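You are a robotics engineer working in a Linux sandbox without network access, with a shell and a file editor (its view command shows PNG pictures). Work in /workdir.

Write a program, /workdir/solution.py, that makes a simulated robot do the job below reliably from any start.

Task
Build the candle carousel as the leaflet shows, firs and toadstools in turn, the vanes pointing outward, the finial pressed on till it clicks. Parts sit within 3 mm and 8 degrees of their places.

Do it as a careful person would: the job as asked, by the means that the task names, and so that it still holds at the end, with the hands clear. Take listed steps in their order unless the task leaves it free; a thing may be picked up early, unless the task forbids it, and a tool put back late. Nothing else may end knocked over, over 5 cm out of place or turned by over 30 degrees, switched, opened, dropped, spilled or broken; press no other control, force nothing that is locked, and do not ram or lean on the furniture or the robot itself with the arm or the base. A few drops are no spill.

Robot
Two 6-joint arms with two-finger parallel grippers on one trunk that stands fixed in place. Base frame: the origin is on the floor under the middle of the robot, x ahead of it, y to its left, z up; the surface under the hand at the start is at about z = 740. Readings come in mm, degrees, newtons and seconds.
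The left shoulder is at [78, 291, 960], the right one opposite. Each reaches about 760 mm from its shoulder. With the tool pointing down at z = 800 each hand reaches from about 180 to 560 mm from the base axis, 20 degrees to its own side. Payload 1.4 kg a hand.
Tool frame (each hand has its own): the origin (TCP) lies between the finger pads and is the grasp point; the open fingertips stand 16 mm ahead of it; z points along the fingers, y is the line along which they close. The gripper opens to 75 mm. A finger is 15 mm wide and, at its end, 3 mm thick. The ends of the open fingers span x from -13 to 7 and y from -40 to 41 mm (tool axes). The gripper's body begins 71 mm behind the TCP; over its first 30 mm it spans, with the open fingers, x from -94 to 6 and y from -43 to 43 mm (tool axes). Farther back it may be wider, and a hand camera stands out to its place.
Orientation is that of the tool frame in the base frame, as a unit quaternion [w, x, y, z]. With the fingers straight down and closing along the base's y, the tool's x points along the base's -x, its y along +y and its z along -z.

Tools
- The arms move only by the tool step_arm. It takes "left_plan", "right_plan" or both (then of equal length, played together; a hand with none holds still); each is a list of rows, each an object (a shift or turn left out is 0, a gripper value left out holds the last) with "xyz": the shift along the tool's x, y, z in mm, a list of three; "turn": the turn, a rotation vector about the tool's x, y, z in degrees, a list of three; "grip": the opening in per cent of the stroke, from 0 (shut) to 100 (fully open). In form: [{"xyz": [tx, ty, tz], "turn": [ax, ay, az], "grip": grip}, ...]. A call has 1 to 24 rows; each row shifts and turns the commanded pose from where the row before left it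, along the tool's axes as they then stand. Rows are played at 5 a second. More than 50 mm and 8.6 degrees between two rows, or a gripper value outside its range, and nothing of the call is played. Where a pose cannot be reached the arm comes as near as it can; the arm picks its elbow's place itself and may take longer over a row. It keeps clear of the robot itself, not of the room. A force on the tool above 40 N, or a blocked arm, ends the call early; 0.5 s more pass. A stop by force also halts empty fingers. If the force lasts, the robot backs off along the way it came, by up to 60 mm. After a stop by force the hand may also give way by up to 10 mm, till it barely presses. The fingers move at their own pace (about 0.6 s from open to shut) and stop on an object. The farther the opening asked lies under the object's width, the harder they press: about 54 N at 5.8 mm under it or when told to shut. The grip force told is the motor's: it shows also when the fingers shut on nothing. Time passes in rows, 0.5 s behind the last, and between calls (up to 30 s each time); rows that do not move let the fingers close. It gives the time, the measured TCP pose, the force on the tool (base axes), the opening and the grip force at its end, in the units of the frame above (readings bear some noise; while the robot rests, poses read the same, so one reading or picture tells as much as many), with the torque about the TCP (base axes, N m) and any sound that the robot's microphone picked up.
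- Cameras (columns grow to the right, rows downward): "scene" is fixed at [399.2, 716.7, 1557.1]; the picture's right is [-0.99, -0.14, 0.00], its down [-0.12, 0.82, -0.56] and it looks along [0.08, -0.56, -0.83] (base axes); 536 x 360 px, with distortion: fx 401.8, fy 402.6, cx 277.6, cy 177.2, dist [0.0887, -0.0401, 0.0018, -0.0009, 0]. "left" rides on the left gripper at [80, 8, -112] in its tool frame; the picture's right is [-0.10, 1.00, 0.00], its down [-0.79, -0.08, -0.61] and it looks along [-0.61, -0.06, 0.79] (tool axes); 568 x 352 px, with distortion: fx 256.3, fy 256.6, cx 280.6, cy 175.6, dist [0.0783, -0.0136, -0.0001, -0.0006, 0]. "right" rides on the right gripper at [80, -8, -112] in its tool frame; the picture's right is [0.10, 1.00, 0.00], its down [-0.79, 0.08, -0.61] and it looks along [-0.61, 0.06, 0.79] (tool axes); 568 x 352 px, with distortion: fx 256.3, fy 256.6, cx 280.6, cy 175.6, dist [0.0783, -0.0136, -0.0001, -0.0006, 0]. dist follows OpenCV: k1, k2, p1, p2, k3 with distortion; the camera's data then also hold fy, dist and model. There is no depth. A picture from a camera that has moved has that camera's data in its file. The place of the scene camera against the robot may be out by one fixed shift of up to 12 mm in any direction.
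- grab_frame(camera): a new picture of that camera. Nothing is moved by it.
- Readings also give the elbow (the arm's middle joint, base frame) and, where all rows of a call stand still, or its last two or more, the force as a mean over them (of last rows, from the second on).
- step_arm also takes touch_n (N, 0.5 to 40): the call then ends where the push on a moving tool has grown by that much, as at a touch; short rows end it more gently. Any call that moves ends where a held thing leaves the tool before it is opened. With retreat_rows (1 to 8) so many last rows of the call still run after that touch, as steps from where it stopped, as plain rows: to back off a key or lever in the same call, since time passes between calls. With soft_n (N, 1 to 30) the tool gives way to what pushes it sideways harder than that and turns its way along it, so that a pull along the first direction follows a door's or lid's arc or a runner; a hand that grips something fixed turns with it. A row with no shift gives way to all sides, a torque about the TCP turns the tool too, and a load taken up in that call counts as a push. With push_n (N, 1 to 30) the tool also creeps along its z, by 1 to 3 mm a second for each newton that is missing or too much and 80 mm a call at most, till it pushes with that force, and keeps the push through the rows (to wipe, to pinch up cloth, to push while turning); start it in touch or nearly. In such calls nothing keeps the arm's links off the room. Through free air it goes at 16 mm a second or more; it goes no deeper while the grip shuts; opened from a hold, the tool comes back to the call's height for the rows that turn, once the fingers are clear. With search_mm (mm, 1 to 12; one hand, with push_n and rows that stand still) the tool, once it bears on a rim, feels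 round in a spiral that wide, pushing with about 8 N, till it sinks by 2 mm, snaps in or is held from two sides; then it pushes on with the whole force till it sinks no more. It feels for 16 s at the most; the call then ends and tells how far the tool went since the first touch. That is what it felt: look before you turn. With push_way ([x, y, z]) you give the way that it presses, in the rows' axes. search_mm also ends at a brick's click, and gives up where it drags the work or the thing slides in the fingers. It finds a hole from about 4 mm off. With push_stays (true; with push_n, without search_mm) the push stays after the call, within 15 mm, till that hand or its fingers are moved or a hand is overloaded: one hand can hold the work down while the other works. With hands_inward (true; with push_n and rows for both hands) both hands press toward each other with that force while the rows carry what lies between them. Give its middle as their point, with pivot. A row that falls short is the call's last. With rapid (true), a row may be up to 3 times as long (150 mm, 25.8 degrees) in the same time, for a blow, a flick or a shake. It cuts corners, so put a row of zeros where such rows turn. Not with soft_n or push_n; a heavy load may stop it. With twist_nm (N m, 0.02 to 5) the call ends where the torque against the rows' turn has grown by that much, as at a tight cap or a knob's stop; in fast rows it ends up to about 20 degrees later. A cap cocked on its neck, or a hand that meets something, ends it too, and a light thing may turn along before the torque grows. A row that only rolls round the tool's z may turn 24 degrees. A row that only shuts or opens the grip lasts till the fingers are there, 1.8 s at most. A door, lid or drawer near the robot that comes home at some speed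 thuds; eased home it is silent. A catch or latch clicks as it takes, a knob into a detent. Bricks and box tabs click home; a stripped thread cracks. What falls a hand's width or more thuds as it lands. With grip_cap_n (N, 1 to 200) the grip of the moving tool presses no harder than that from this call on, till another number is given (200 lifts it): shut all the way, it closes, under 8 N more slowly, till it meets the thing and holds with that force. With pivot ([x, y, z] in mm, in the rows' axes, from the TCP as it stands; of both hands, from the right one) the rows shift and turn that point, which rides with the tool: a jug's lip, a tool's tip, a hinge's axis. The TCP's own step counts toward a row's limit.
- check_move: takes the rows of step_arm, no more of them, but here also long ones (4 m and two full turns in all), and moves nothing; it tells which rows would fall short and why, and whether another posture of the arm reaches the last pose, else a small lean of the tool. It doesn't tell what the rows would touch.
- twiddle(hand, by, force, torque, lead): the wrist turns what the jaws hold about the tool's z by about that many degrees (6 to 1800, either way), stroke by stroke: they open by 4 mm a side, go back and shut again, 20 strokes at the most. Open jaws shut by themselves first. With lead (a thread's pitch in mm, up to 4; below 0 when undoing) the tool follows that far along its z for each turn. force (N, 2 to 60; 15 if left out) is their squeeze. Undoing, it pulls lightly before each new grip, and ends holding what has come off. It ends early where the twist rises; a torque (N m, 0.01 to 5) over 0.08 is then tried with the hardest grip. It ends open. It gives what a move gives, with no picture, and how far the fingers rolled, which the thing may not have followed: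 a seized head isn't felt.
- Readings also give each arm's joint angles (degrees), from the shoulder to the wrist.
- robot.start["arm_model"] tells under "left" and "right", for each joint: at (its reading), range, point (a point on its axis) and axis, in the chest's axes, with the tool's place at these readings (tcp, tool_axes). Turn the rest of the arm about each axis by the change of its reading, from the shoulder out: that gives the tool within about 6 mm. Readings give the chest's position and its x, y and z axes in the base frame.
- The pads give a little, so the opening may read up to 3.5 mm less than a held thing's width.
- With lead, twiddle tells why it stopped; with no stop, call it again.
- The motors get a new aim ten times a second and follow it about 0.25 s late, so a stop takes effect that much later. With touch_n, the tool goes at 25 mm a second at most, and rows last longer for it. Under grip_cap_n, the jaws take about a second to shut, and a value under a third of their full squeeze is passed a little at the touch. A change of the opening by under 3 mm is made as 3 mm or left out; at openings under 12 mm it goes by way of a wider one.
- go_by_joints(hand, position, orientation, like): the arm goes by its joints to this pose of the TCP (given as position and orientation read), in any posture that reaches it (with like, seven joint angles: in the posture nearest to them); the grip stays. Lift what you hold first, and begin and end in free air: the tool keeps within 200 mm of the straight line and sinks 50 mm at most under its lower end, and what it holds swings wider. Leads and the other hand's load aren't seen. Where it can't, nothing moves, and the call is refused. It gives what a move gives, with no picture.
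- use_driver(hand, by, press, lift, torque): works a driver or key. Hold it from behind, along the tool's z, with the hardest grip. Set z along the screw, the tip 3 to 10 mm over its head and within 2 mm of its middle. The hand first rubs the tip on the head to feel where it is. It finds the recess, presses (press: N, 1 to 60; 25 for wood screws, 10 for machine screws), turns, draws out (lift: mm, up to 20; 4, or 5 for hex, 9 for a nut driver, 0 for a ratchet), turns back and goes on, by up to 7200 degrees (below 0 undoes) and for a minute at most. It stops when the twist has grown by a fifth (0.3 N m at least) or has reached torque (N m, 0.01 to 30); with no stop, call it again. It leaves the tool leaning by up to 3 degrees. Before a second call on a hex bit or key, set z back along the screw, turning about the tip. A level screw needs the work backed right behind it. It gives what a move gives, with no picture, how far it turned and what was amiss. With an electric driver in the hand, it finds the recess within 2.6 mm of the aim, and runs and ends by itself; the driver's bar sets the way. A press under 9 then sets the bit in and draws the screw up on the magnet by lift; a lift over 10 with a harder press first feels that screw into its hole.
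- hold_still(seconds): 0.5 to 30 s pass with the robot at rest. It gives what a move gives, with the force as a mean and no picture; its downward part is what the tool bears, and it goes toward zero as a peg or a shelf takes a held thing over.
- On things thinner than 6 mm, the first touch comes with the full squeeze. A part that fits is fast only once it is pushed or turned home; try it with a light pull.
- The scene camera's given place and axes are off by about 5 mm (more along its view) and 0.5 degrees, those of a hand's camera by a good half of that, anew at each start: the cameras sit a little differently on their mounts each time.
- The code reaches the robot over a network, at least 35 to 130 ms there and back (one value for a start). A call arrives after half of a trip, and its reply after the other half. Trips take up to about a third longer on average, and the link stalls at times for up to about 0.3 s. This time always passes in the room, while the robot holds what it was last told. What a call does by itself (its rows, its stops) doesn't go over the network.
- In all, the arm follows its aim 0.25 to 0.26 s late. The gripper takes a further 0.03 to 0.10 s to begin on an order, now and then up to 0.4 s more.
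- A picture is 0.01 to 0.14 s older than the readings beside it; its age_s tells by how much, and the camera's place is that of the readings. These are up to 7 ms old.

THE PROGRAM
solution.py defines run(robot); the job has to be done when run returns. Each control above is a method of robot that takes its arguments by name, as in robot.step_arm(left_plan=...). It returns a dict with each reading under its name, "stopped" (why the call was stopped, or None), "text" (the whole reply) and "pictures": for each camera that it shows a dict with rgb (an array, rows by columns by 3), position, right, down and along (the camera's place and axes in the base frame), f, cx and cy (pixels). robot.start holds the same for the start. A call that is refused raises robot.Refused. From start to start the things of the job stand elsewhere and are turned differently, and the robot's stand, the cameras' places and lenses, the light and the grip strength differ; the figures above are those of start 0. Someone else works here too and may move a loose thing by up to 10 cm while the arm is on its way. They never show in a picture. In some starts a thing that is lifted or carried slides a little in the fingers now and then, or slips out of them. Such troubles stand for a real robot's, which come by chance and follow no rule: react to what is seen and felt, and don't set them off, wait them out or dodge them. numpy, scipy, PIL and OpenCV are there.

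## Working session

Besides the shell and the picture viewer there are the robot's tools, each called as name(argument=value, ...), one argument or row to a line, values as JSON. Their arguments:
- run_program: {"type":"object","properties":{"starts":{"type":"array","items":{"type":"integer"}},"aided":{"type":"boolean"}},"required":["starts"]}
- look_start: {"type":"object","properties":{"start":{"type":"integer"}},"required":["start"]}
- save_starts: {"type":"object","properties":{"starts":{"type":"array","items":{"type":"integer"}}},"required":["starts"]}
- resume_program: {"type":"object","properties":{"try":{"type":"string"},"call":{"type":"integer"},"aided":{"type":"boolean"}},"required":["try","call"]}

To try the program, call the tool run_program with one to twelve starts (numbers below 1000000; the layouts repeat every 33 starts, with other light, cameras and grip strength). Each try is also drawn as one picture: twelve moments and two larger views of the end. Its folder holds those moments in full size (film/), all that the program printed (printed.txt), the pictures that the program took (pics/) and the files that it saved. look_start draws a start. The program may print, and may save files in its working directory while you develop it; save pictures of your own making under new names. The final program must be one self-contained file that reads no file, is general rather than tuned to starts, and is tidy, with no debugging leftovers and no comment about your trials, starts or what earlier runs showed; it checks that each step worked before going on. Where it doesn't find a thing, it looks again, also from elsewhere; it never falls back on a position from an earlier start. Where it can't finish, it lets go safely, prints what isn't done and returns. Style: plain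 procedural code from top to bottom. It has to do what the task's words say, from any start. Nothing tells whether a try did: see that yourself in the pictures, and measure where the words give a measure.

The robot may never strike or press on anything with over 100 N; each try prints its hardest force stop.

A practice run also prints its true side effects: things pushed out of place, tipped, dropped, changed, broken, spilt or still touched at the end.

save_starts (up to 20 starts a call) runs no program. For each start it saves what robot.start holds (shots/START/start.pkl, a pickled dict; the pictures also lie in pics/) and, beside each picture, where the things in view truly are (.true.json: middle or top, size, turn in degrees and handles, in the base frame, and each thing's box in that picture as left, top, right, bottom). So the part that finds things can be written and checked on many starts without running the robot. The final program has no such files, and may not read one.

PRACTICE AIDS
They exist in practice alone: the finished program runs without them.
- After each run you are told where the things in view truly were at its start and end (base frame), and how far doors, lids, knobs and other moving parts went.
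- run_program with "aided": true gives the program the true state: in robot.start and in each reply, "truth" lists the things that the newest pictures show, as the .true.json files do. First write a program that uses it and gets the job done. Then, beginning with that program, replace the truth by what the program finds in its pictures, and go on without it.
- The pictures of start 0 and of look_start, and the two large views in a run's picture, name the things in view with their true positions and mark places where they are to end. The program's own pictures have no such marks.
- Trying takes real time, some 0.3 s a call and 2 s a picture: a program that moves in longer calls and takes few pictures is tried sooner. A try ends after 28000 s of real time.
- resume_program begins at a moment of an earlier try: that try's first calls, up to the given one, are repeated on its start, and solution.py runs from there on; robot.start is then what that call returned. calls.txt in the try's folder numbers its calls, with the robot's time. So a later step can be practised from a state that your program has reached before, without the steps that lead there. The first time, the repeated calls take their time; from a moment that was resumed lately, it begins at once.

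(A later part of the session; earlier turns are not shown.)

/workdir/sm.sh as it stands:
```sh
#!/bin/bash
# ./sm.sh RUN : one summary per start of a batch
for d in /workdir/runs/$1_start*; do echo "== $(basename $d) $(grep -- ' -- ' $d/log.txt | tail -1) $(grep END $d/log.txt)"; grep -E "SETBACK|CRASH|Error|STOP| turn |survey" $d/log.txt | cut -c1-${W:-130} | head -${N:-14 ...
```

```bash
cd /workdir && N=20 ./sm.sh 027; grep -h review runs/027_start*/log.txt | cut -c1-420
```

```text
== 027_start101  1068 -- 1570s cpu321 340MB 20 seated  1080 END 1582s
 56 survey 25 [] []
 917 STOP left None ["left hand out of reach, approached as far as the arm can: row 21 (row 21: the arm would meet the robot's bod
 918 SETBACK the left hand did not get to its goal
 923 STOP left None ["left hand out of reach, approached as far as the arm can: row 19 (row 19: the arm would meet the robot's bod
 924 SETBACK the left hand was stopped on its way to the finial
 929 STOP left None ["left hand out of reach, approached as far as the arm can: row 3 (row 3: the arm would meet the robot's body;
 930 SETBACK the left hand was stopped on its way to the finial
 932 STOP left None ["left hand out of reach, approached as far as the arm can: row 3 (row 3: the arm would meet the robot's body;
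 933 SETBACK the left hand did not get to its goal
 940 STOP left None ["left hand out of reach, approached as far as the arm can: row 2 (row 2: the arm would meet the robot's body;
 941 SETBACK the left hand was stopped on its way to the finial
 949 STOP left None ["left hand out of reach, approached as far as the arm can: row 3 (row 3: the arm would meet the robot's body;
 950 SETBACK the left hand was stopped on its way to the finial
 952 STOP left None ["left hand out of reach, approached as far as the arm can: row 2 (row 2: the arm would meet the robot's body;
 953 SETBACK the left hand did not get to its goal
 955 STOP left None ["left hand out of reach, approached as far as the arm can: row 2 (row 2: the arm would meet the robot's body;
 956 SETBACK the left hand did not get to its goal
 958 STOP left None ["left hand out of reach, approached as far as the arm can: row 2 (row 2: the arm would meet the robot's body;
 959 SETBACK the left hand did not get to its goal
 964 STOP left None ["left hand out of reach, approached as far as the arm can: row 3 (row 3: the arm would meet the robot's body;
== 027_start102  1551 -- 2203s cpu497 353MB 20 seated  1563 END 2215s
 57 survey 26 [] []
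 105 SETBACK the toadstool is not where it was
 252 turn turntable 60.0 left 4 [0.3 1.5 69.3] 50.00000000000001
 853 SETBACK the right hand does not get round the vane
 866 SETBACK the right hand does not get round the vane
 1114 SETBACK the vane is not on its seat
 1122 turn hub -33.03168674106041 left 2 [-0. -3.1 43.5] 20.00000000000001
 1151 SETBACK the fingers did not close well on the vane
 1160 SETBACK the left hand did not get to its goal
 1232 turn hub 60.0 left 3 [-0. -3.1 43.5] 20.00000000000001
 1251 turn hub 60.0 left 3 [-2.7 -1.5 43.5] 20.00000000000001
 1267 turn hub 60.0 left 4 [-3.9 2.3 42.8] 29.999999999999993
 1302 SETBACK it is not to be seen how the vane sits in the hand
 1313 SETBACK the vane is not where it was
 1351 SETBACK the right hand cannot reach its goal
 1376 SETBACK the right hand did not get the vane
 1398 SETBACK the right hand did not get the vane
== 027_start107  1306 -- 1798s cpu336 458MB 20 seated  1317 END 1808s
 56 survey 26 [] []
 662 SETBACK the hub is not where it was
 994 SETBACK there is no way to take a vane
 1003 SETBACK there is no way to take a vane
 1065 survey 24 [] []
 1082 SETBACK the right hand does not get round the vane
 1088 SETBACK the right hand cannot reach its goal
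 1088 turn hub 60.0 left 4 [3.9 -2.2 42.8] 29.999999999999993
 1121 SETBACK the left hand does not get round the vane
 1121 SETBACK there is no way to take a vane
 1153 SETBACK the fingers did not close well on the vane
== 027_start110  1148 -- 1543s cpu243 346MB 20 seated  1160 END 1555s
 56 survey 26 [] []
 204 SETBACK the right hand cannot reach its goal
 948 turn hub -30 left 3 [-2.7 -1.5 43.5] 20.00000000000001
== 027_start114  1154 -- 1610s cpu283 489MB 20 seated  1166 END 1621s
 57 survey 26 [] []
 728 SETBACK it is not to be seen how the vane sits in the hand
 1050 SETBACK the right hand does not get round the vane
== 027_start124  1401 -- 2031s cpu465 492MB 20 seated  1413 END 2042s
 56 survey 26 [] [('fir', (0.58)), ('vane', (0.48))]
 207 SETBACK the fingers did not close well on the fir
 325 survey 24 [] [('vane', (0.48)), ('fir', (0.55))]
 325 turn turntable 60.0 left 5 [-0. -1.5 69.3] 50.0
 965 SETBACK the left hand cannot reach its goal
 993 SETBACK the left hand does not get round the vane
 1018 SETBACK the left hand does not get round the vane
 1104 SETBACK the left hand did not get the vane
 1134 SETBACK the left hand did not get the vane
 1163 SETBACK the left hand did not get the vane
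 1270 SETBACK the left hand does not get round the vane
 1330 STOP right stopped in row 24 (right hand): the force on the tool passed its limit at 40 N (the readings are from after the s
 1331 SETBACK the right hand was stopped on its way to the finial
== 027_start130  1413 -- 1881s cpu455 373MB 11 seated  1468 END 1937s
 57 survey 26 [] [('fir', (0.56)), ('fir', (0.5))]
 235 turn turntable 30 right 3 [0.8 -1.3 69.3] 50.0
 368 SETBACK the fingers did not close well on the fir
 806 SETBACK the beam does not come up
 878 survey 24 ['beam'] [('fir', (0.5))]
 878 SETBACK no beam is to be seen
 929 survey 24 ['beam'] [('fir', (0.5))]
 929 SETBACK no beam is to be seen
 981 survey 24 ['beam'] [('fir', (0.5))]
 981 SETBACK no beam is to be seen
 1033 survey 24 ['beam'] [('fir', (0.5))]
 1033 SETBACK no beam is to be seen
 1083 survey 24 [] [('fir', (0.5)), ('beam', (0.52))]
 1098 SETBACK the fingers did not close well on the beam
 1161 survey 24 ['beam'] [('fir', (0.5))]
 1161 SETBACK no beam is to be seen
 1214 survey 24 [] [('fir', (0.5)), ('beam', (0.46))]
 1217 SETBACK the beam is not where it was
 1275 survey 24 [] [('fir', (0.5)), ('beam', (0.47))]
 1278 SETBACK the beam is not where it was
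 1078 review 4 can 0.91/33 can 0.82/42 can 0.90/115 can 0.86/78 pil 0.78/130 pil 0.70/124 toa 0.81/67 toa 0.80/67 fir 0.66/65 fir 0.59/99 fin 0.86/75 van 0.75/401 van 0.72/523 van 0.71/426 van 0.73/323 van 0.80/503 van 0.80/603 tur 0.71/391 hub 0.77/312 bea 0.85/404
 1561 review 4 can 0.88/89 can 0.85/81 can 0.16/10 can 0.89/24 pil 0.72/153 pil 0.69/101 toa 0.74/72 fir 0.67/152 fir 0.48/17 fin 0.80/85 van 0.69/598 van 0.66/398 van 0.69/438 van 0.75/519 van 0.66/372 tur 0.71/444 hub 0.76/279 bea 0.81/380 toa 0.78/95 van 0.79/617
 1315 review 4 can 0.85/41 can 0.86/46 can 0.88/24 can 0.79/81 pil 0.74/162 pil 0.74/129 toa 0.72/131 toa 0.74/32 fir 0.64/144 fir 0.62/176 fin 0.80/94 van 0.67/240 van 0.72/408 van 0.71/260 van 0.70/347 tur 0.66/511 bea 0.77/342 van 0.74/495 hub 0.73/275 van 0.74/511
 214 review 4 toa 0.74/151 tur 0.76/897
 1157 review 4 can 0.79/37 can 0.87/112 can 0.86/69 can 0.87/77 pil 0.77/194 pil 0.69/131 toa 0.72/90 toa 0.75/22 fir 0.53/34 fir 0.64/193 fin 0.77/114 van 0.77/464 van 0.69/390 van 0.75/561 van 0.74/164 van 0.65/224 van 0.73/594 tur 0.70/410 hub 0.73/265 bea 0.80/367
 1163 review 4 can 0.77/87 can 0.89/81 can 0.83/49 can 0.90/45 pil 0.71/127 pil 0.62/82 toa 0.74/59 toa 0.82/143 fir 0.76/88 fir 0.66/83 fin 0.85/81 van 0.70/427 van 0.79/566 van 0.82/586 van 0.76/367 tur 0.70/421 hub 0.78/288 bea 0.84/399 van 0.73/208 van 0.78/540
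 1410 review 4 can 0.74/70 can 0.74/122 can 0.64/27 can 0.74/62 pil 0.55/170 pil 0.67/186 toa 0.59/105 toa 0.66/39 fir 0.52/58 fin 0.61/50 van 0.54/268 van 0.54/257 van 0.54/590 van 0.60/559 van 0.54/562 tur 0.56/379 hub 0.48/261 bea 0.70/396 van 0.52/196 fir 0.59/174
 817 review 4 can 0.69/94 can 0.74/101 can 0.68/81 can 0.66/109 pil 0.46/312 pil 0.38/295 toa 0.57/147 toa 0.48/109 tur 0.45/714 fir 0.55/190 fir 0.47/164
```

```bash
cd /workdir && cat src/a_base.py src/e_move.py
```

```text
"""Builds the candle carousel with two arms and their hand cameras.

All poses are 4 x 4 matrices in the kit's frame: its origin is on the mat under the middle of the carousel's base,
x points away from the robot and z up. Lengths are in mm and angles in degrees.
"""
import cv2
import numpy as np
from scipy.spatial import ConvexHull, cKDTree
from scipy.spatial.transform import Rotation

X, Y, UP = np.eye(3)
RANDOM = np.random.default_rng(0)


class Bag:
    """A plain record of named values."""

    def __init__(self, **values):
        vars(self).update(values)


class Setback(Exception):
    """A step that didn't work. The job goes on from the state that it left."""


# ---------------------------------------------------------------- poses

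def norm(v):
    return np.linalg.norm(v, axis=-1)


def unit(v):
    v = np.asarray(v, float)
    return v / np.maximum(norm(v), 1e-12)[..., None]


def angle(a, b):
    return np.degrees(np.arccos(np.clip((unit(a) * unit(b)).sum(-1), -1, 1)))


def frame(shift=(0, 0, 0), R=np.eye(3)):
    T = np.zeros(np.broadcast_shapes(np.shape(shift)[:-1], np.shape(R)[:-2]) + (4, 4))
    T[..., :3, :3], T[..., :3, 3], T[..., 3, 3] = R, shift, 1
    return T


def turn(vector):
    """The pure rotation about a rotation vector."""
    vector = np.array(vector, float)
    R = Rotation.from_rotvec(vector.reshape(-1, 3), degrees=True).as_matrix()
    return frame(R=R.reshape(vector.shape + (3,)))


def tilt(a, b):
    """The least rotation that takes one direction to another."""
    return turn(unit(np.cross(a, b)) * angle(a, b)[..., None])


def spin(degrees, axis=UP):
    return turn(np.multiply.outer(degrees, axis))


def turn_vector(T):
    return Rotation.from_matrix(T[..., :3, :3].reshape(-1, 3, 3)).as_rotvec(degrees=True).reshape(T.shape[:-2] + (3,))


def inv(T):
    R = np.swapaxes(T[..., :3, :3], -1, -2)
    return frame(-(R @ T[..., :3, 3:])[..., 0], R)


def apply(T, points):
    points = np.asarray(points, float)
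    if points.ndim == 1:
        return T[..., :3, :3] @ points + T[..., :3, 3]
    return points @ np.swapaxes(T[..., :3, :3], -1, -2) + T[..., None, :3, 3]


def nudged(T, step, pivot=(0, 0, 0)):
    """The pose shifted and turned by a six-vector in the outer axes, about one of its own points."""
    centre = apply(T, pivot)
    return frame(centre + step[..., :3]) @ turn(step[..., 3:]) @ frame(-centre) @ T


def offset(T, goal, pivot=(0, 0, 0)):
    """The six-vector that nudges a pose onto a goal."""
    return np.concatenate([apply(goal, pivot) - apply(T, pivot), turn_vector(goal @ inv(T))], -1)


def grid(*values):
    """All combinations of the values, one array for each."""
    return [a.ravel() for a in np.meshgrid(*values, indexing='ij')]


# ---------------------------------------------------------------- shapes
# A shape has convex solids, for hiding and collisions, and samples of its edges, for matching with pictures.
# An edge sample is a row: point, tangent, the normals of the faces to its left and right, their materials,
# whether it shows from the front too, and its length.

WOOD, MAT, RED, GREEN, WHITE, GOLD, DARK, ANY, PALE, BRIGHT = range(10)


def ring(radius, count, z=0, phase=0):
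    a = np.radians(phase) + np.arange(count) * 2 * np.pi / count
    return np.c_[radius * np.cos(a), radius * np.sin(a), np.full(count, float(z))]


def rectangle(length, width):
    return np.array([(-length, -width), (length, -width), (length, width), (-length, width)]) / 2


def pieces_along(length, step):
    return max(1, int(round(length / step)))


def edge(a, b, normals, materials, shows, step):
    count = pieces_along(norm(b - a), step)
    rest = np.r_[unit(b - a), np.ravel(normals), materials, shows, norm(b - a) / count]
    return np.c_[a + np.outer((np.arange(count) + 0.5) / count, b - a), np.tile(rest, (count, 1))]


def piece(edges=(), solids=()):
    return Bag(edges=np.concatenate([np.zeros((0, 16)), *edges]), solids=list(solids))


def lathe(profile, materials, step=1.5):
    """A turned body. The profile runs upward as (radius, height); materials has one entry for each band."""
    profile = np.array([(0, profile[0][1]), *profile, (0, profile[-1][1])], float)
    materials = np.broadcast_to(materials, len(profile) - 1)
    along = unit(np.diff(profile, axis=0))
    edges, solids = [], []

    def normals(band, count, phase=0):
        return ring(along[band, 1], count, -along[band, 0], phase)

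    for k, ((r0, z0), (r1, z1)) in enumerate(zip(profile, profile[1:])):
        if k and r0:
            count = max(16, pieces_along(2 * np.pi * r0, step))
            shows = along[k] @ along[k - 1] < 0.75 or materials[k] != materials[k - 1]
            rest = np.tile([materials[k], materials[k - 1], shows, 2 * np.pi * r0 / count], (count, 1))
            edges.append(np.c_[ring(r0, count, z0), ring(1, count, 0, 90), normals(k, count), normals(k - 1, count), rest])
        if z1 > z0:
            length = np.hypot(r1 - r0, z1 - z0)
            count = pieces_along(length, step)
            rest = np.c_[ring(along[k, 0], 40, along[k, 1]), normals(k, 40, -4.5), normals(k, 40, 4.5),
                         np.tile([materials[k], materials[k], 0, length / count], (40, 1))]
            for share in (np.arange(count) + 0.5) / count:
                edges.append(np.c_[ring(r0 + share * (r1 - r0), 40, z0 + share * (z1 - z0)), rest])
            sides = 12 if max(r0, r1) < 20 else 24
            solids.append(np.r_[ring(r0, sides, z0), ring(r1, sides, z1)])
    return piece(edges, solids)


def prism(outline, z0, z1, top=WOOD, side=WOOD, step=2.0):
    """An upright prism over a convex outline that runs anticlockwise."""
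    low, high = (np.c_[np.asarray(outline)[:, :2], np.full(len(outline), z)] for z in (z0, z1))
    out = np.cross(unit(low - np.roll(low, 1, 0)), UP)
    edges = []
    for k in range(len(low)):
        edges += [edge(high[k - 1], high[k], (UP, out[k]), (top, side), 1, step),
                  edge(low[k - 1], low[k], (out[k], -UP), (side, top), 1, step),
                  edge(low[k - 1], high[k - 1], (out[k - 1], out[k]), (side, side), out[k - 1] @ out[k] < 0.6, step)]
    return piece(edges, [np.r_[low, high]])


def loft(sections, material, step=1.5):
    """A body through convex cross-sections that run anticlockwise as seen from the last one."""
    here = np.array(sections, float)
    ahead = np.roll(here, -1, 1)
    sides = unit(np.cross(ahead[1:] - here[:-1], here[1:] - ahead[:-1]))
    end = np.broadcast_to(unit(np.cross(here[0, 1] - here[0, 0], here[0, 2] - here[0, 1])), sides[:1].shape)
    faces = np.concatenate([-end, sides, end])
    edges = []
    for i, k in np.ndindex(here.shape[:2]):
        edges.append(edge(here[i, k], ahead[i, k], (faces[i + 1, k], faces[i, k]), (material, material), 0, step))
        if i:
            edges.append(edge(here[i - 1, k], here[i, k], (faces[i, k - 1], faces[i, k]), (material, material), 0, step))
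    return piece(edges, [np.r_[a, b] for a, b in zip(here, here[1:])])


def patch(outline, z, inside, outside, facing=1):
    """A hole or a print in a level face that looks up (1) or down (-1)."""
    corners = np.c_[np.asarray(outline)[::facing, :2], np.full(len(outline), z)]
    return piece([edge(corners[k - 1], corners[k], [facing * UP] * 2, (inside, outside), 1, 1.2)
                  for k in range(len(corners))])


def hole(diameter, z, outside=WOOD, facing=1):
    return patch(ring(diameter / 2 / np.cos(np.pi / 16), 16), z, DARK, outside, facing)


def placed(body, T):
    edges = body.edges.copy()
    edges[:, :3] = apply(T, edges[:, :3])
    edges[:, 3:12] = (edges[:, 3:12].reshape(-1, 3, 3) @ T[:3, :3].T).reshape(-1, 9)
    return Bag(edges=edges, solids=[apply(T, solid) for solid in body.solids])


def at(x, y, z=0):
    return frame((x, y, z))


def block(xs, ys, zs):
    return np.transpose(grid(xs, ys, zs)).astype(float)


def skin(solids, step=2.5):
    """Points about so far apart on the surface of solids."""
    faces = np.concatenate([solid[ConvexHull(solid).simplices] for solid in solids])
    area = norm(np.cross(faces[:, 1] - faces[:, 0], faces[:, 2] - faces[:, 0])) / 2
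    faces = np.repeat(faces, np.ceil(4 * area / step ** 2).astype(int), axis=0)
    points = np.r_[np.concatenate(solids), np.einsum('nk,nkj->nj', RANDOM.dirichlet([1, 1, 1], len(faces)), faces)]
    return points[np.unique(np.round(points / step), axis=0, return_index=True)[1]]


def shape(*pieces, flat=()):
    """Joins pieces into one shape; those under flat add their edges only."""
    solids = [solid for p in pieces for solid in p.solids]
    hulls = [np.unique(ConvexHull(solid).equations.round(4), axis=0) for solid in solids]
    most = max(map(len, hulls))
    middles = np.array([(solid.min(0) + solid.max(0)) / 2 for solid in solids])
    corners = np.concatenate(solids)
    centre = (corners.min(0) + corners.max(0)) / 2
    return Bag(edges=np.concatenate([p.edges for p in (*pieces, *flat)]), solids=solids, skin=skin(solids),
               planes=np.array([hull[np.arange(most) % len(hull)] for hull in hulls]), middles=middles,
               radii=np.array([norm(solid - middle).max() for solid, middle in zip(solids, middles)]),
               corners=corners[ConvexHull(corners).vertices], middle=centre, radius=norm(corners - centre).max())


def gap_to(body, points):
    """About how far the nearest of the points is outside a shape."""
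    points = points[norm(points - body.middle) < body.radius + 10]
    return (body.planes[..., :3] @ points.T + body.planes[..., 3:]).max(1).min(initial=10)


# ---------------------------------------------------------------- keeping clear of things

def thinned(points, step):
    """Fewer of a gripper's points: so far apart near the fingertips, and wider with the distance from them."""
    level = np.round(np.log2(1 + norm(points) / 30))[:, None]
    return points[np.unique(np.c_[np.round(points / step / 2 ** level), level], axis=0, return_index=True)[1]]


GRIPPER = RANDOM.permutation([(*point, side) for side, body in ((-1, FINGERS[-1]), (1, FINGERS[1]), (0, PALM))
                              for point in thinned(body.skin, 2.5)])
ARM_RADIUS = 55
STAND_POINTS = skin([block((80, 166), (-430, 430), (800, 860))], 8)


def leaflet_on(ends, back):
    """A search tree over the face of the leaflet, from the two ends of its foot and the way it leans."""
    along, up = grid(np.linspace(0, 1, 80), np.arange(0, 300, 6))
    return cKDTree(ends[0] + np.outer(along, ends[1] - ends[0]) + np.outer(up, UP + 0.33 * back))


def gripper_points(gap, stride=1):
    """Points on a gripper with one gap or several, and how much room each of them needs."""
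    return GRIPPER[::stride, :3] + np.multiply.outer(gap, GRIPPER[::stride, 3:] / 2 * Y), 1.5 + norm(GRIPPER[::stride, :3]) / 16


def body_points(hand, q, gap, load=None, stride=1):
    """Points on a hand, its load and (the last ten) its arm for rows of joints, and the room that each needs."""
    points, needs = gripper_points(gap, stride)
    load = np.zeros((0, 3)) if load is None else load[::stride]
    _, elbow, _, wrist, tool = (nudged(hand.origin, hand.errors[6:]) @ link for link in links(q + hand.errors[:6]))
    groups = [apply(tool @ hand.fix, points), apply(tool @ hand.fix, load),
              apply(elbow, np.outer(np.linspace(0, 1, 7), FOREARM)), apply(wrist, block(0, 0, (0, 45, 80)))]
    return np.concatenate(groups, 1), np.r_[needs, [1.5] * len(load), [ARM_RADIUS] * 10]


def own_room(q):
    """How much room the hand and its camera have beside their own upper arm."""
    shoulder, *_, tool = links(q)
    points = apply(inv(shoulder) @ tool, [(104, 24, -122), (104, -24, -122), (0, 0, 10)])
    return norm(points - np.clip(points[..., 2:], -80, UPPER_ARM) * UP).min(-1) - ARM_RADIUS


def floor_height(points):
    """The height of the mat, or of the table beside it."""
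    x, y = points[..., 0], points[..., 1]
    return np.where((x > MAT_X[0] - 3) & (x < MAT_X[1] + 3) & (abs(y) < MAT_Y[1] + 3), 0, TABLE_Z)


def surroundings(job, hand, ignore=(), partner=(0,)):
    """Search trees over what a hand must not touch, each with the extra room it needs.

    The other arm counts where it is, lowered by each of the heights under partner.
    """
    things = [apply(world(part), part.shape.skin) for part in job.parts
              if part is not hand.held and part not in ignore]
    fixed = [KIT.skin[KIT.skin[:, 2] > 1], job.leaflet.data, apply(job.stand.T, STAND_POINTS)]
    clouds = [(np.concatenate(fixed + things), 0)]
    if partner:
        second = other(job, hand)
        points = body_points(second, second.q[None], second.gap)[0] - np.outer(partner, UP)[:, None]
        clouds += [(points[:, :-10].reshape(-1, 3), 28), (points[:, -10:].reshape(-1, 3), ARM_RADIUS + 20)]
    return [Bag(tree=cKDTree(cloud, balanced_tree=False), extra=extra, low=cloud.min(0), high=cloud.max(0))
            for cloud, extra in clouds]


def room(around, points, needs, enough=10):
    """For each row of points the least room, up to enough, that they have beyond their needs."""
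    spare = points[..., 2] - floor_height(points) - (needs - 2)
    for cloud in around:
        reach = needs + cloud.extra + enough
        near = ((points > cloud.low - reach[:, None]) & (points < cloud.high + reach[:, None])).all(-1)
        for group in (near & (needs < 6), near & (needs >= 6) & (needs < 30), near & (needs >= 30)):
            if group.any():
                column = np.nonzero(group)[1]
                distance = cloud.tree.query(points[group], distance_upper_bound=reach[column].max())[0]
                spare[group] = np.minimum(spare[group], distance - needs[column] - cloud.extra)
    return np.minimum(spare.min(-1), enough)


def load_points(hand):
    return None if hand.held is None else apply(hand.held.T, hand.held.shape.skin[::3])


def between(a, b, step):
    """Rows of joints from a to b, about so many mm apart at the hand, that start and end gently."""
    poses = links(a + np.linspace(0, 1, 9)[:, None] * (b - a))[-1]
    steps = offset(poses[:-1], poses[1:])
    length = 8 * np.maximum(norm(steps[:, :3]), 5 * norm(steps[:, 3:])).max()
    share = np.linspace(0, 1, int(1.5 * length / step) + 2)[1:, None]
    return a + share ** 2 * (3 - 2 * share) * (b - a)


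# ---------------------------------------------------------------- moving

def record(job, reply):
    for hand in job.hands:
        hand.q = solve_joints(inv(hand.foot) @ read_pose(reply, hand.name))
        hand.gap, hand.force = reply[hand.name + '_finger_gap'], np.array(reply[hand.name + '_force'])
        hand.tool = node(tool_pose(hand))
        if hand.held is not None:
            hand.held.parent = hand.tool
    return reply


def forget(job, part):
    """Drops a part, and what it carries, from the known ones, and notes where to look for it."""
    for rider in riders(job, part):
        forget(job, rider)
    job.parts.remove(part)
    job.last_seen = apply(world(part), part.shape.middle)
    for hand in job.hands:
        hand.held = None if hand.held is part else hand.held


def riders(job, wheel):
    return [part for part in job.parts if part.parent is wheel]


def regain(job, hand):
    """Gives the arm a known aim again, just above where it stands, after a call that ended early."""
    aim = joints_for(hand, at(0, 0, 3) @ tool_pose(hand))
    hand.aim = np.clip(aim if joint_room(aim) > -4 else hand.q, *(JOINT_LIMITS + (1, -1)).T)
    pose = hand.foot @ links(hand.aim)[-1]
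    try:
        record(job, job.robot.go_by_joints(hand=hand.name, position=pose[:3, 3].tolist(),
                                           orientation=np.roll(Rotation.from_matrix(pose[:3, :3]).as_quat(), 1).tolist()))
    except job.robot.Refused:
        hand.aim = hand.q.copy()


def row_size(a, b):
    """The step between two rows of joints, as a share of the longest that is allowed."""
    step = offset(links(a)[-1], links(b)[-1])
    return max(norm(step[:3]) / 47, norm(step[3:]) / 8.1)


def play(job, hand, path):
    """Commands rows of joints. Returns whether they were all played."""
    if not np.isfinite(path).all():
        return False
    path = [np.clip(q, *(JOINT_LIMITS + (-4, 4)).T) for q in path]
    path = [q for a, b in zip([hand.aim, *path], path)
            for q in np.linspace(a, b, 2 if row_size(a, b) < 1 else int(1.3 * row_size(a, b)) + 2)[1:]]
    for first in range(0, len(path), 24):
        poses = links(np.array([hand.aim, *path[first:first + 24]]))[-1]
        steps = inv(poses[:-1]) @ poses[1:]
        plan = [dict(xyz=step[:3, 3].tolist(), turn=turn_vector(step).tolist()) for step in steps]
        reply = record(job, job.robot.step_arm(**{hand.name + '_plan': plan}))
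        hand.aim = np.array(path[first + len(plan) - 1])
        job.clicked |= 'snap' in reply['text'] or 'click' in reply['text']
        job.unsure |= 'thud' in reply['text']
        if reply['stopped'] or 'out of reach' in reply['text']:
            DEBUG('STOP', hand.name, reply['stopped'], odd(reply))  #DEV
            regain(job, hand)
            return False
    return True


def waysides(hand, q):
    """Rows of joints by which a hand may leave a pose, or come to it."""
    tool = tool_pose(hand, q)
    outward = unit(tool[:3, 3] * (1, 1, 0))
    poses = [at(0, 0, lift) @ tool for lift in (50, 100, 170)]
    poses += [at(0, 0, 20) @ tool @ at(0, 0, -60), frame(40 * outward + 60 * UP) @ tool, frame(50 * outward + 10 * UP) @ tool]
    tucked = [q + share * (np.r_[q[0], REST[1:]] - q) for share in (0.4, 1)]
    return [q] + [way for way in [*joints_for(hand, np.array(poses)), *tucked] if joint_room(way) > -2]


def way_out(hand, q, spare):
    """Rows of joints that lead from a pose to ever more room, found by trying short moves at random."""
    chain = [q]
    for size in (8, 14, 24, 40, 50):
        tool, here = tool_pose(hand, chain[-1]), spare(chain[-1][None], 30)[0]
        drift = RANDOM.dirichlet((1, 1), 80) @ [UP, -tool[:3, 2]]
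        steps = RANDOM.normal(size=(80, 6)) * size * (0.5, 0.5, 0.5, 0.2, 0.2, 0.2) + np.c_[size * drift, 0 * drift]
        rows = joints_for(hand, nudged(tool, steps))
        rows = rows[(joint_room(rows) > min(-2, joint_room(q))) & (here < 30)]
        roomiest = rows[np.argsort(-spare(rows, 60, 5))[:6]] if len(rows) else []
        chain += next(([row] for row in roomiest if spare(between(chain[-1], row, 8), 30).min() > here - 0.7), [])
    return chain


def free_way(hand, start, goal, spare, growth):
    """Corners of a short way on which the room grows by so much per mm from its ends, or None."""
    ends, known = np.array([start, goal]), {}
    least = spare(ends)

    def is_free(a, b):
        path = between(a, b, 18)
        distances = norm(links(path)[-1][:, None, :3, 3] - links(ends)[-1][:, :3, 3])
        wanted = np.minimum(14, (least + growth * distances).min(1))
        return all((spare(path[k::4]) >= wanted[k::4] - 1).all() for k in range(min(4, len(path))))

    ways = [[start, a, b, goal] for a in waysides(hand, start) for b in waysides(hand, goal)]
    ways += [[start, a, REST * (hand.side * share, 1, 1, 1, 1, 1), b, goal] for _, a, b, _ in ways for share in (-3, 1)]
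    for way in sorted(ways, key=lambda way: norm(np.diff(way, axis=0)).sum() + 5 * len(way)):
        legs = {(a.tobytes(), b.tobytes()): (a, b) for a, b in zip(way, way[1:]) if norm(a - b) > 1e-6}
        for key, leg in legs.items():
            if key not in known and all(known.get(key, True) for key in legs):
                known[key] = is_free(*leg)
        if all(known.get(key, False) for key in legs):
            return [b for a, b in legs.values()]
    return None


def route(job, hand, goal, around=None):
    """Corners of a free way from where the hand is to the goal's joints, or None. Tight ends are left first."""
    around, load = around or surroundings(job, hand), load_points(hand)

    def spare(q, enough=15, stride=1):
        return np.minimum(room(around, *body_points(hand, q, hand.gap, load, stride), enough), own_room(q))

    for growth, escape in ((0.25, False), (0.25, True), (0.1, False), (0.1, True), (0.1, True)):
        out, back = (way_out(hand, end, spare) if escape else [end] for end in (hand.q, goal))
        way = free_way(hand, out[-1], back[-1], spare, growth)
        if way is not None:
            DEBUG('route', growth, escape, spare(np.array([hand.q, goal])), len(out), len(way), len(back), quiet=growth > .2)  #DEV
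            return [*out[1:], *way, *back[-2::-1]]
    DEBUG('no route', spare(np.array([hand.q, goal])), hand.q, goal)  #DEV
    return None


REST = np.array([8.0, -18, 12, 75, 0, 0])


def follow(job, hand, corners, step=36):
    path = [q for a, b in zip([hand.aim, *corners], corners) for q in between(a, b, step)]
    return play(job, hand, path)


def travel(job, hand, goal):
    """Goes to the goal's joints by a free way."""
    corners = route(job, hand, goal) if joint_room(goal) > -4 else None
    if corners is None or not follow(job, hand, corners):
        hand.shunned.append(np.nan_to_num(goal))
        raise Setback(f'the {hand.name} hand did not get to its goal')


def visit(job, hand, goals, partner=(0,)):
    """Goes to the first of many rows of joints that has room and a free way to it. Returns whether there was one."""
    around = surroundings(job, hand, partner=partner)
    roomy = (q for q in goals if room(around, *body_points(hand, q[None], hand.gap, load_points(hand)), 15)[0] > 14)
    for _, goal in zip(range(6), roomy):
        corners = route(job, hand, goal, around)
        if corners is not None and follow(job, hand, corners):
            return True
    return False


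def rest(job, hand):
    hand.fix = np.eye(4)
    if norm(hand.aim - REST * (hand.side, 1, 1, 1, 1, 1)) > 1:
        travel(job, hand, REST * (hand.side, 1, 1, 1, 1, 1))


def set_grip(job, hand, gap):
    record(job, job.robot.step_arm(**{hand.name + '_plan': [dict(grip=float(np.clip(gap / 0.75, 0, 100)))]}))


LAG = np.array([0.25, 0.5, 0.45, 0.35, 0.4, 0.3])
SHAKE = np.array([0.3, 0.7, -0.5, 0.5, -0.45, 0.35])


def line_to(hand, goal, rows, pivot=(0, 0, 0)):
    """Rows of joints that take the tool straight to a pose."""
    start = tool_pose(hand)
    return joints_for(hand, nudged(start, np.linspace(0, 1, rows + 1)[1:, None] * offset(start, goal, pivot), pivot))


def glide(job, hand, goal, step=8, tremble=0):
    """Moves straight to a pose, with each joint aimed ahead by what its friction makes it lag."""
    way = offset(tool_pose(hand), goal)
    path = line_to(hand, goal, int(max(norm(way[:3]), 4 * norm(way[3:])) / step) + 2)
    if joint_room(path).min() < -4:
        return False
    return play(job, hand, shaken(path + LAG * np.clip((path[-1] - hand.q) / 0.15, -1, 1), tremble, 0))


def shaken(path, first, last):
    """A path with a fading tremble on it, which frees the joints from their friction."""
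    sizes = np.minimum(np.linspace(first, last, len(path)), 0.95 / row_size(path[0] - SHAKE, path[0] + SHAKE))
    return path + (sizes * (-1) ** np.arange(len(path)))[:, None] * SHAKE


def run_up(hand, goal, way, tremble):
    """Rows of joints that tremble a way off a pose and then come to it briskly, which ends alike each time."""
    line = joints_for(hand, frame(np.outer(np.linspace(1, 0, 4 if norm(way) < 15 else 7), way)) @ goal)
    if joint_room(line).min() < -4:
        raise Setback(f'the {hand.name} hand cannot reach its goal')
    lead = LAG * np.clip((line[-1] - line[0]) / 0.15, -1, 1)
    return np.r_[line[:1], shaken(np.tile(line[0], (23 - len(line), 1)), tremble, 1), line[:1], line[1:] + lead]


def sink(job, hand, depth, rows, tremble=0):
    """Lowers the hand's aim, so that it pushes on where it can't follow."""
    path = hand.aim + np.linspace(0, 1, rows + 1)[1:, None] * (joints_for(hand, at(0, 0, -depth) @ tool_pose(hand)) - hand.q)
    ending = shaken(np.tile(path[-1], (8, 1)), tremble, 0) if tremble else path[:0]
    if joint_room(path[-1]) < -9 or not play(job, hand, np.r_[shaken(path, tremble, tremble), ending]):
        raise Setback(f'the {hand.name} hand was stopped on its way down')


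STIFFNESS = np.array([80, 80, 80, 10, 10, 10]) * np.pi / 180


def strain_for(q, force):
    """How many degrees beyond where they stand the joints are aimed to push straight down with a force."""
    heights = links(q[..., None, :] + 0.01 * np.eye(7, 6, -1))[-1][..., 2, 3]
    return force * np.degrees(heights[..., :1] - heights[..., 1:]) / 10 / STIFFNESS


def press(job, hand, easy, force):
    """From an easy aim, pushes straight down with a force for a second, trembling, and eases off again."""
    path = easy + np.outer(np.r_[1:5, [5] * 6, 4:-1:-1] / 5, strain_for(hand.q, force))
    if joint_room(path).min() < -9:
        raise Setback(f'the {hand.name} hand cannot push any harder')
    play(job, hand, shaken(path, 2.8, 0))
```

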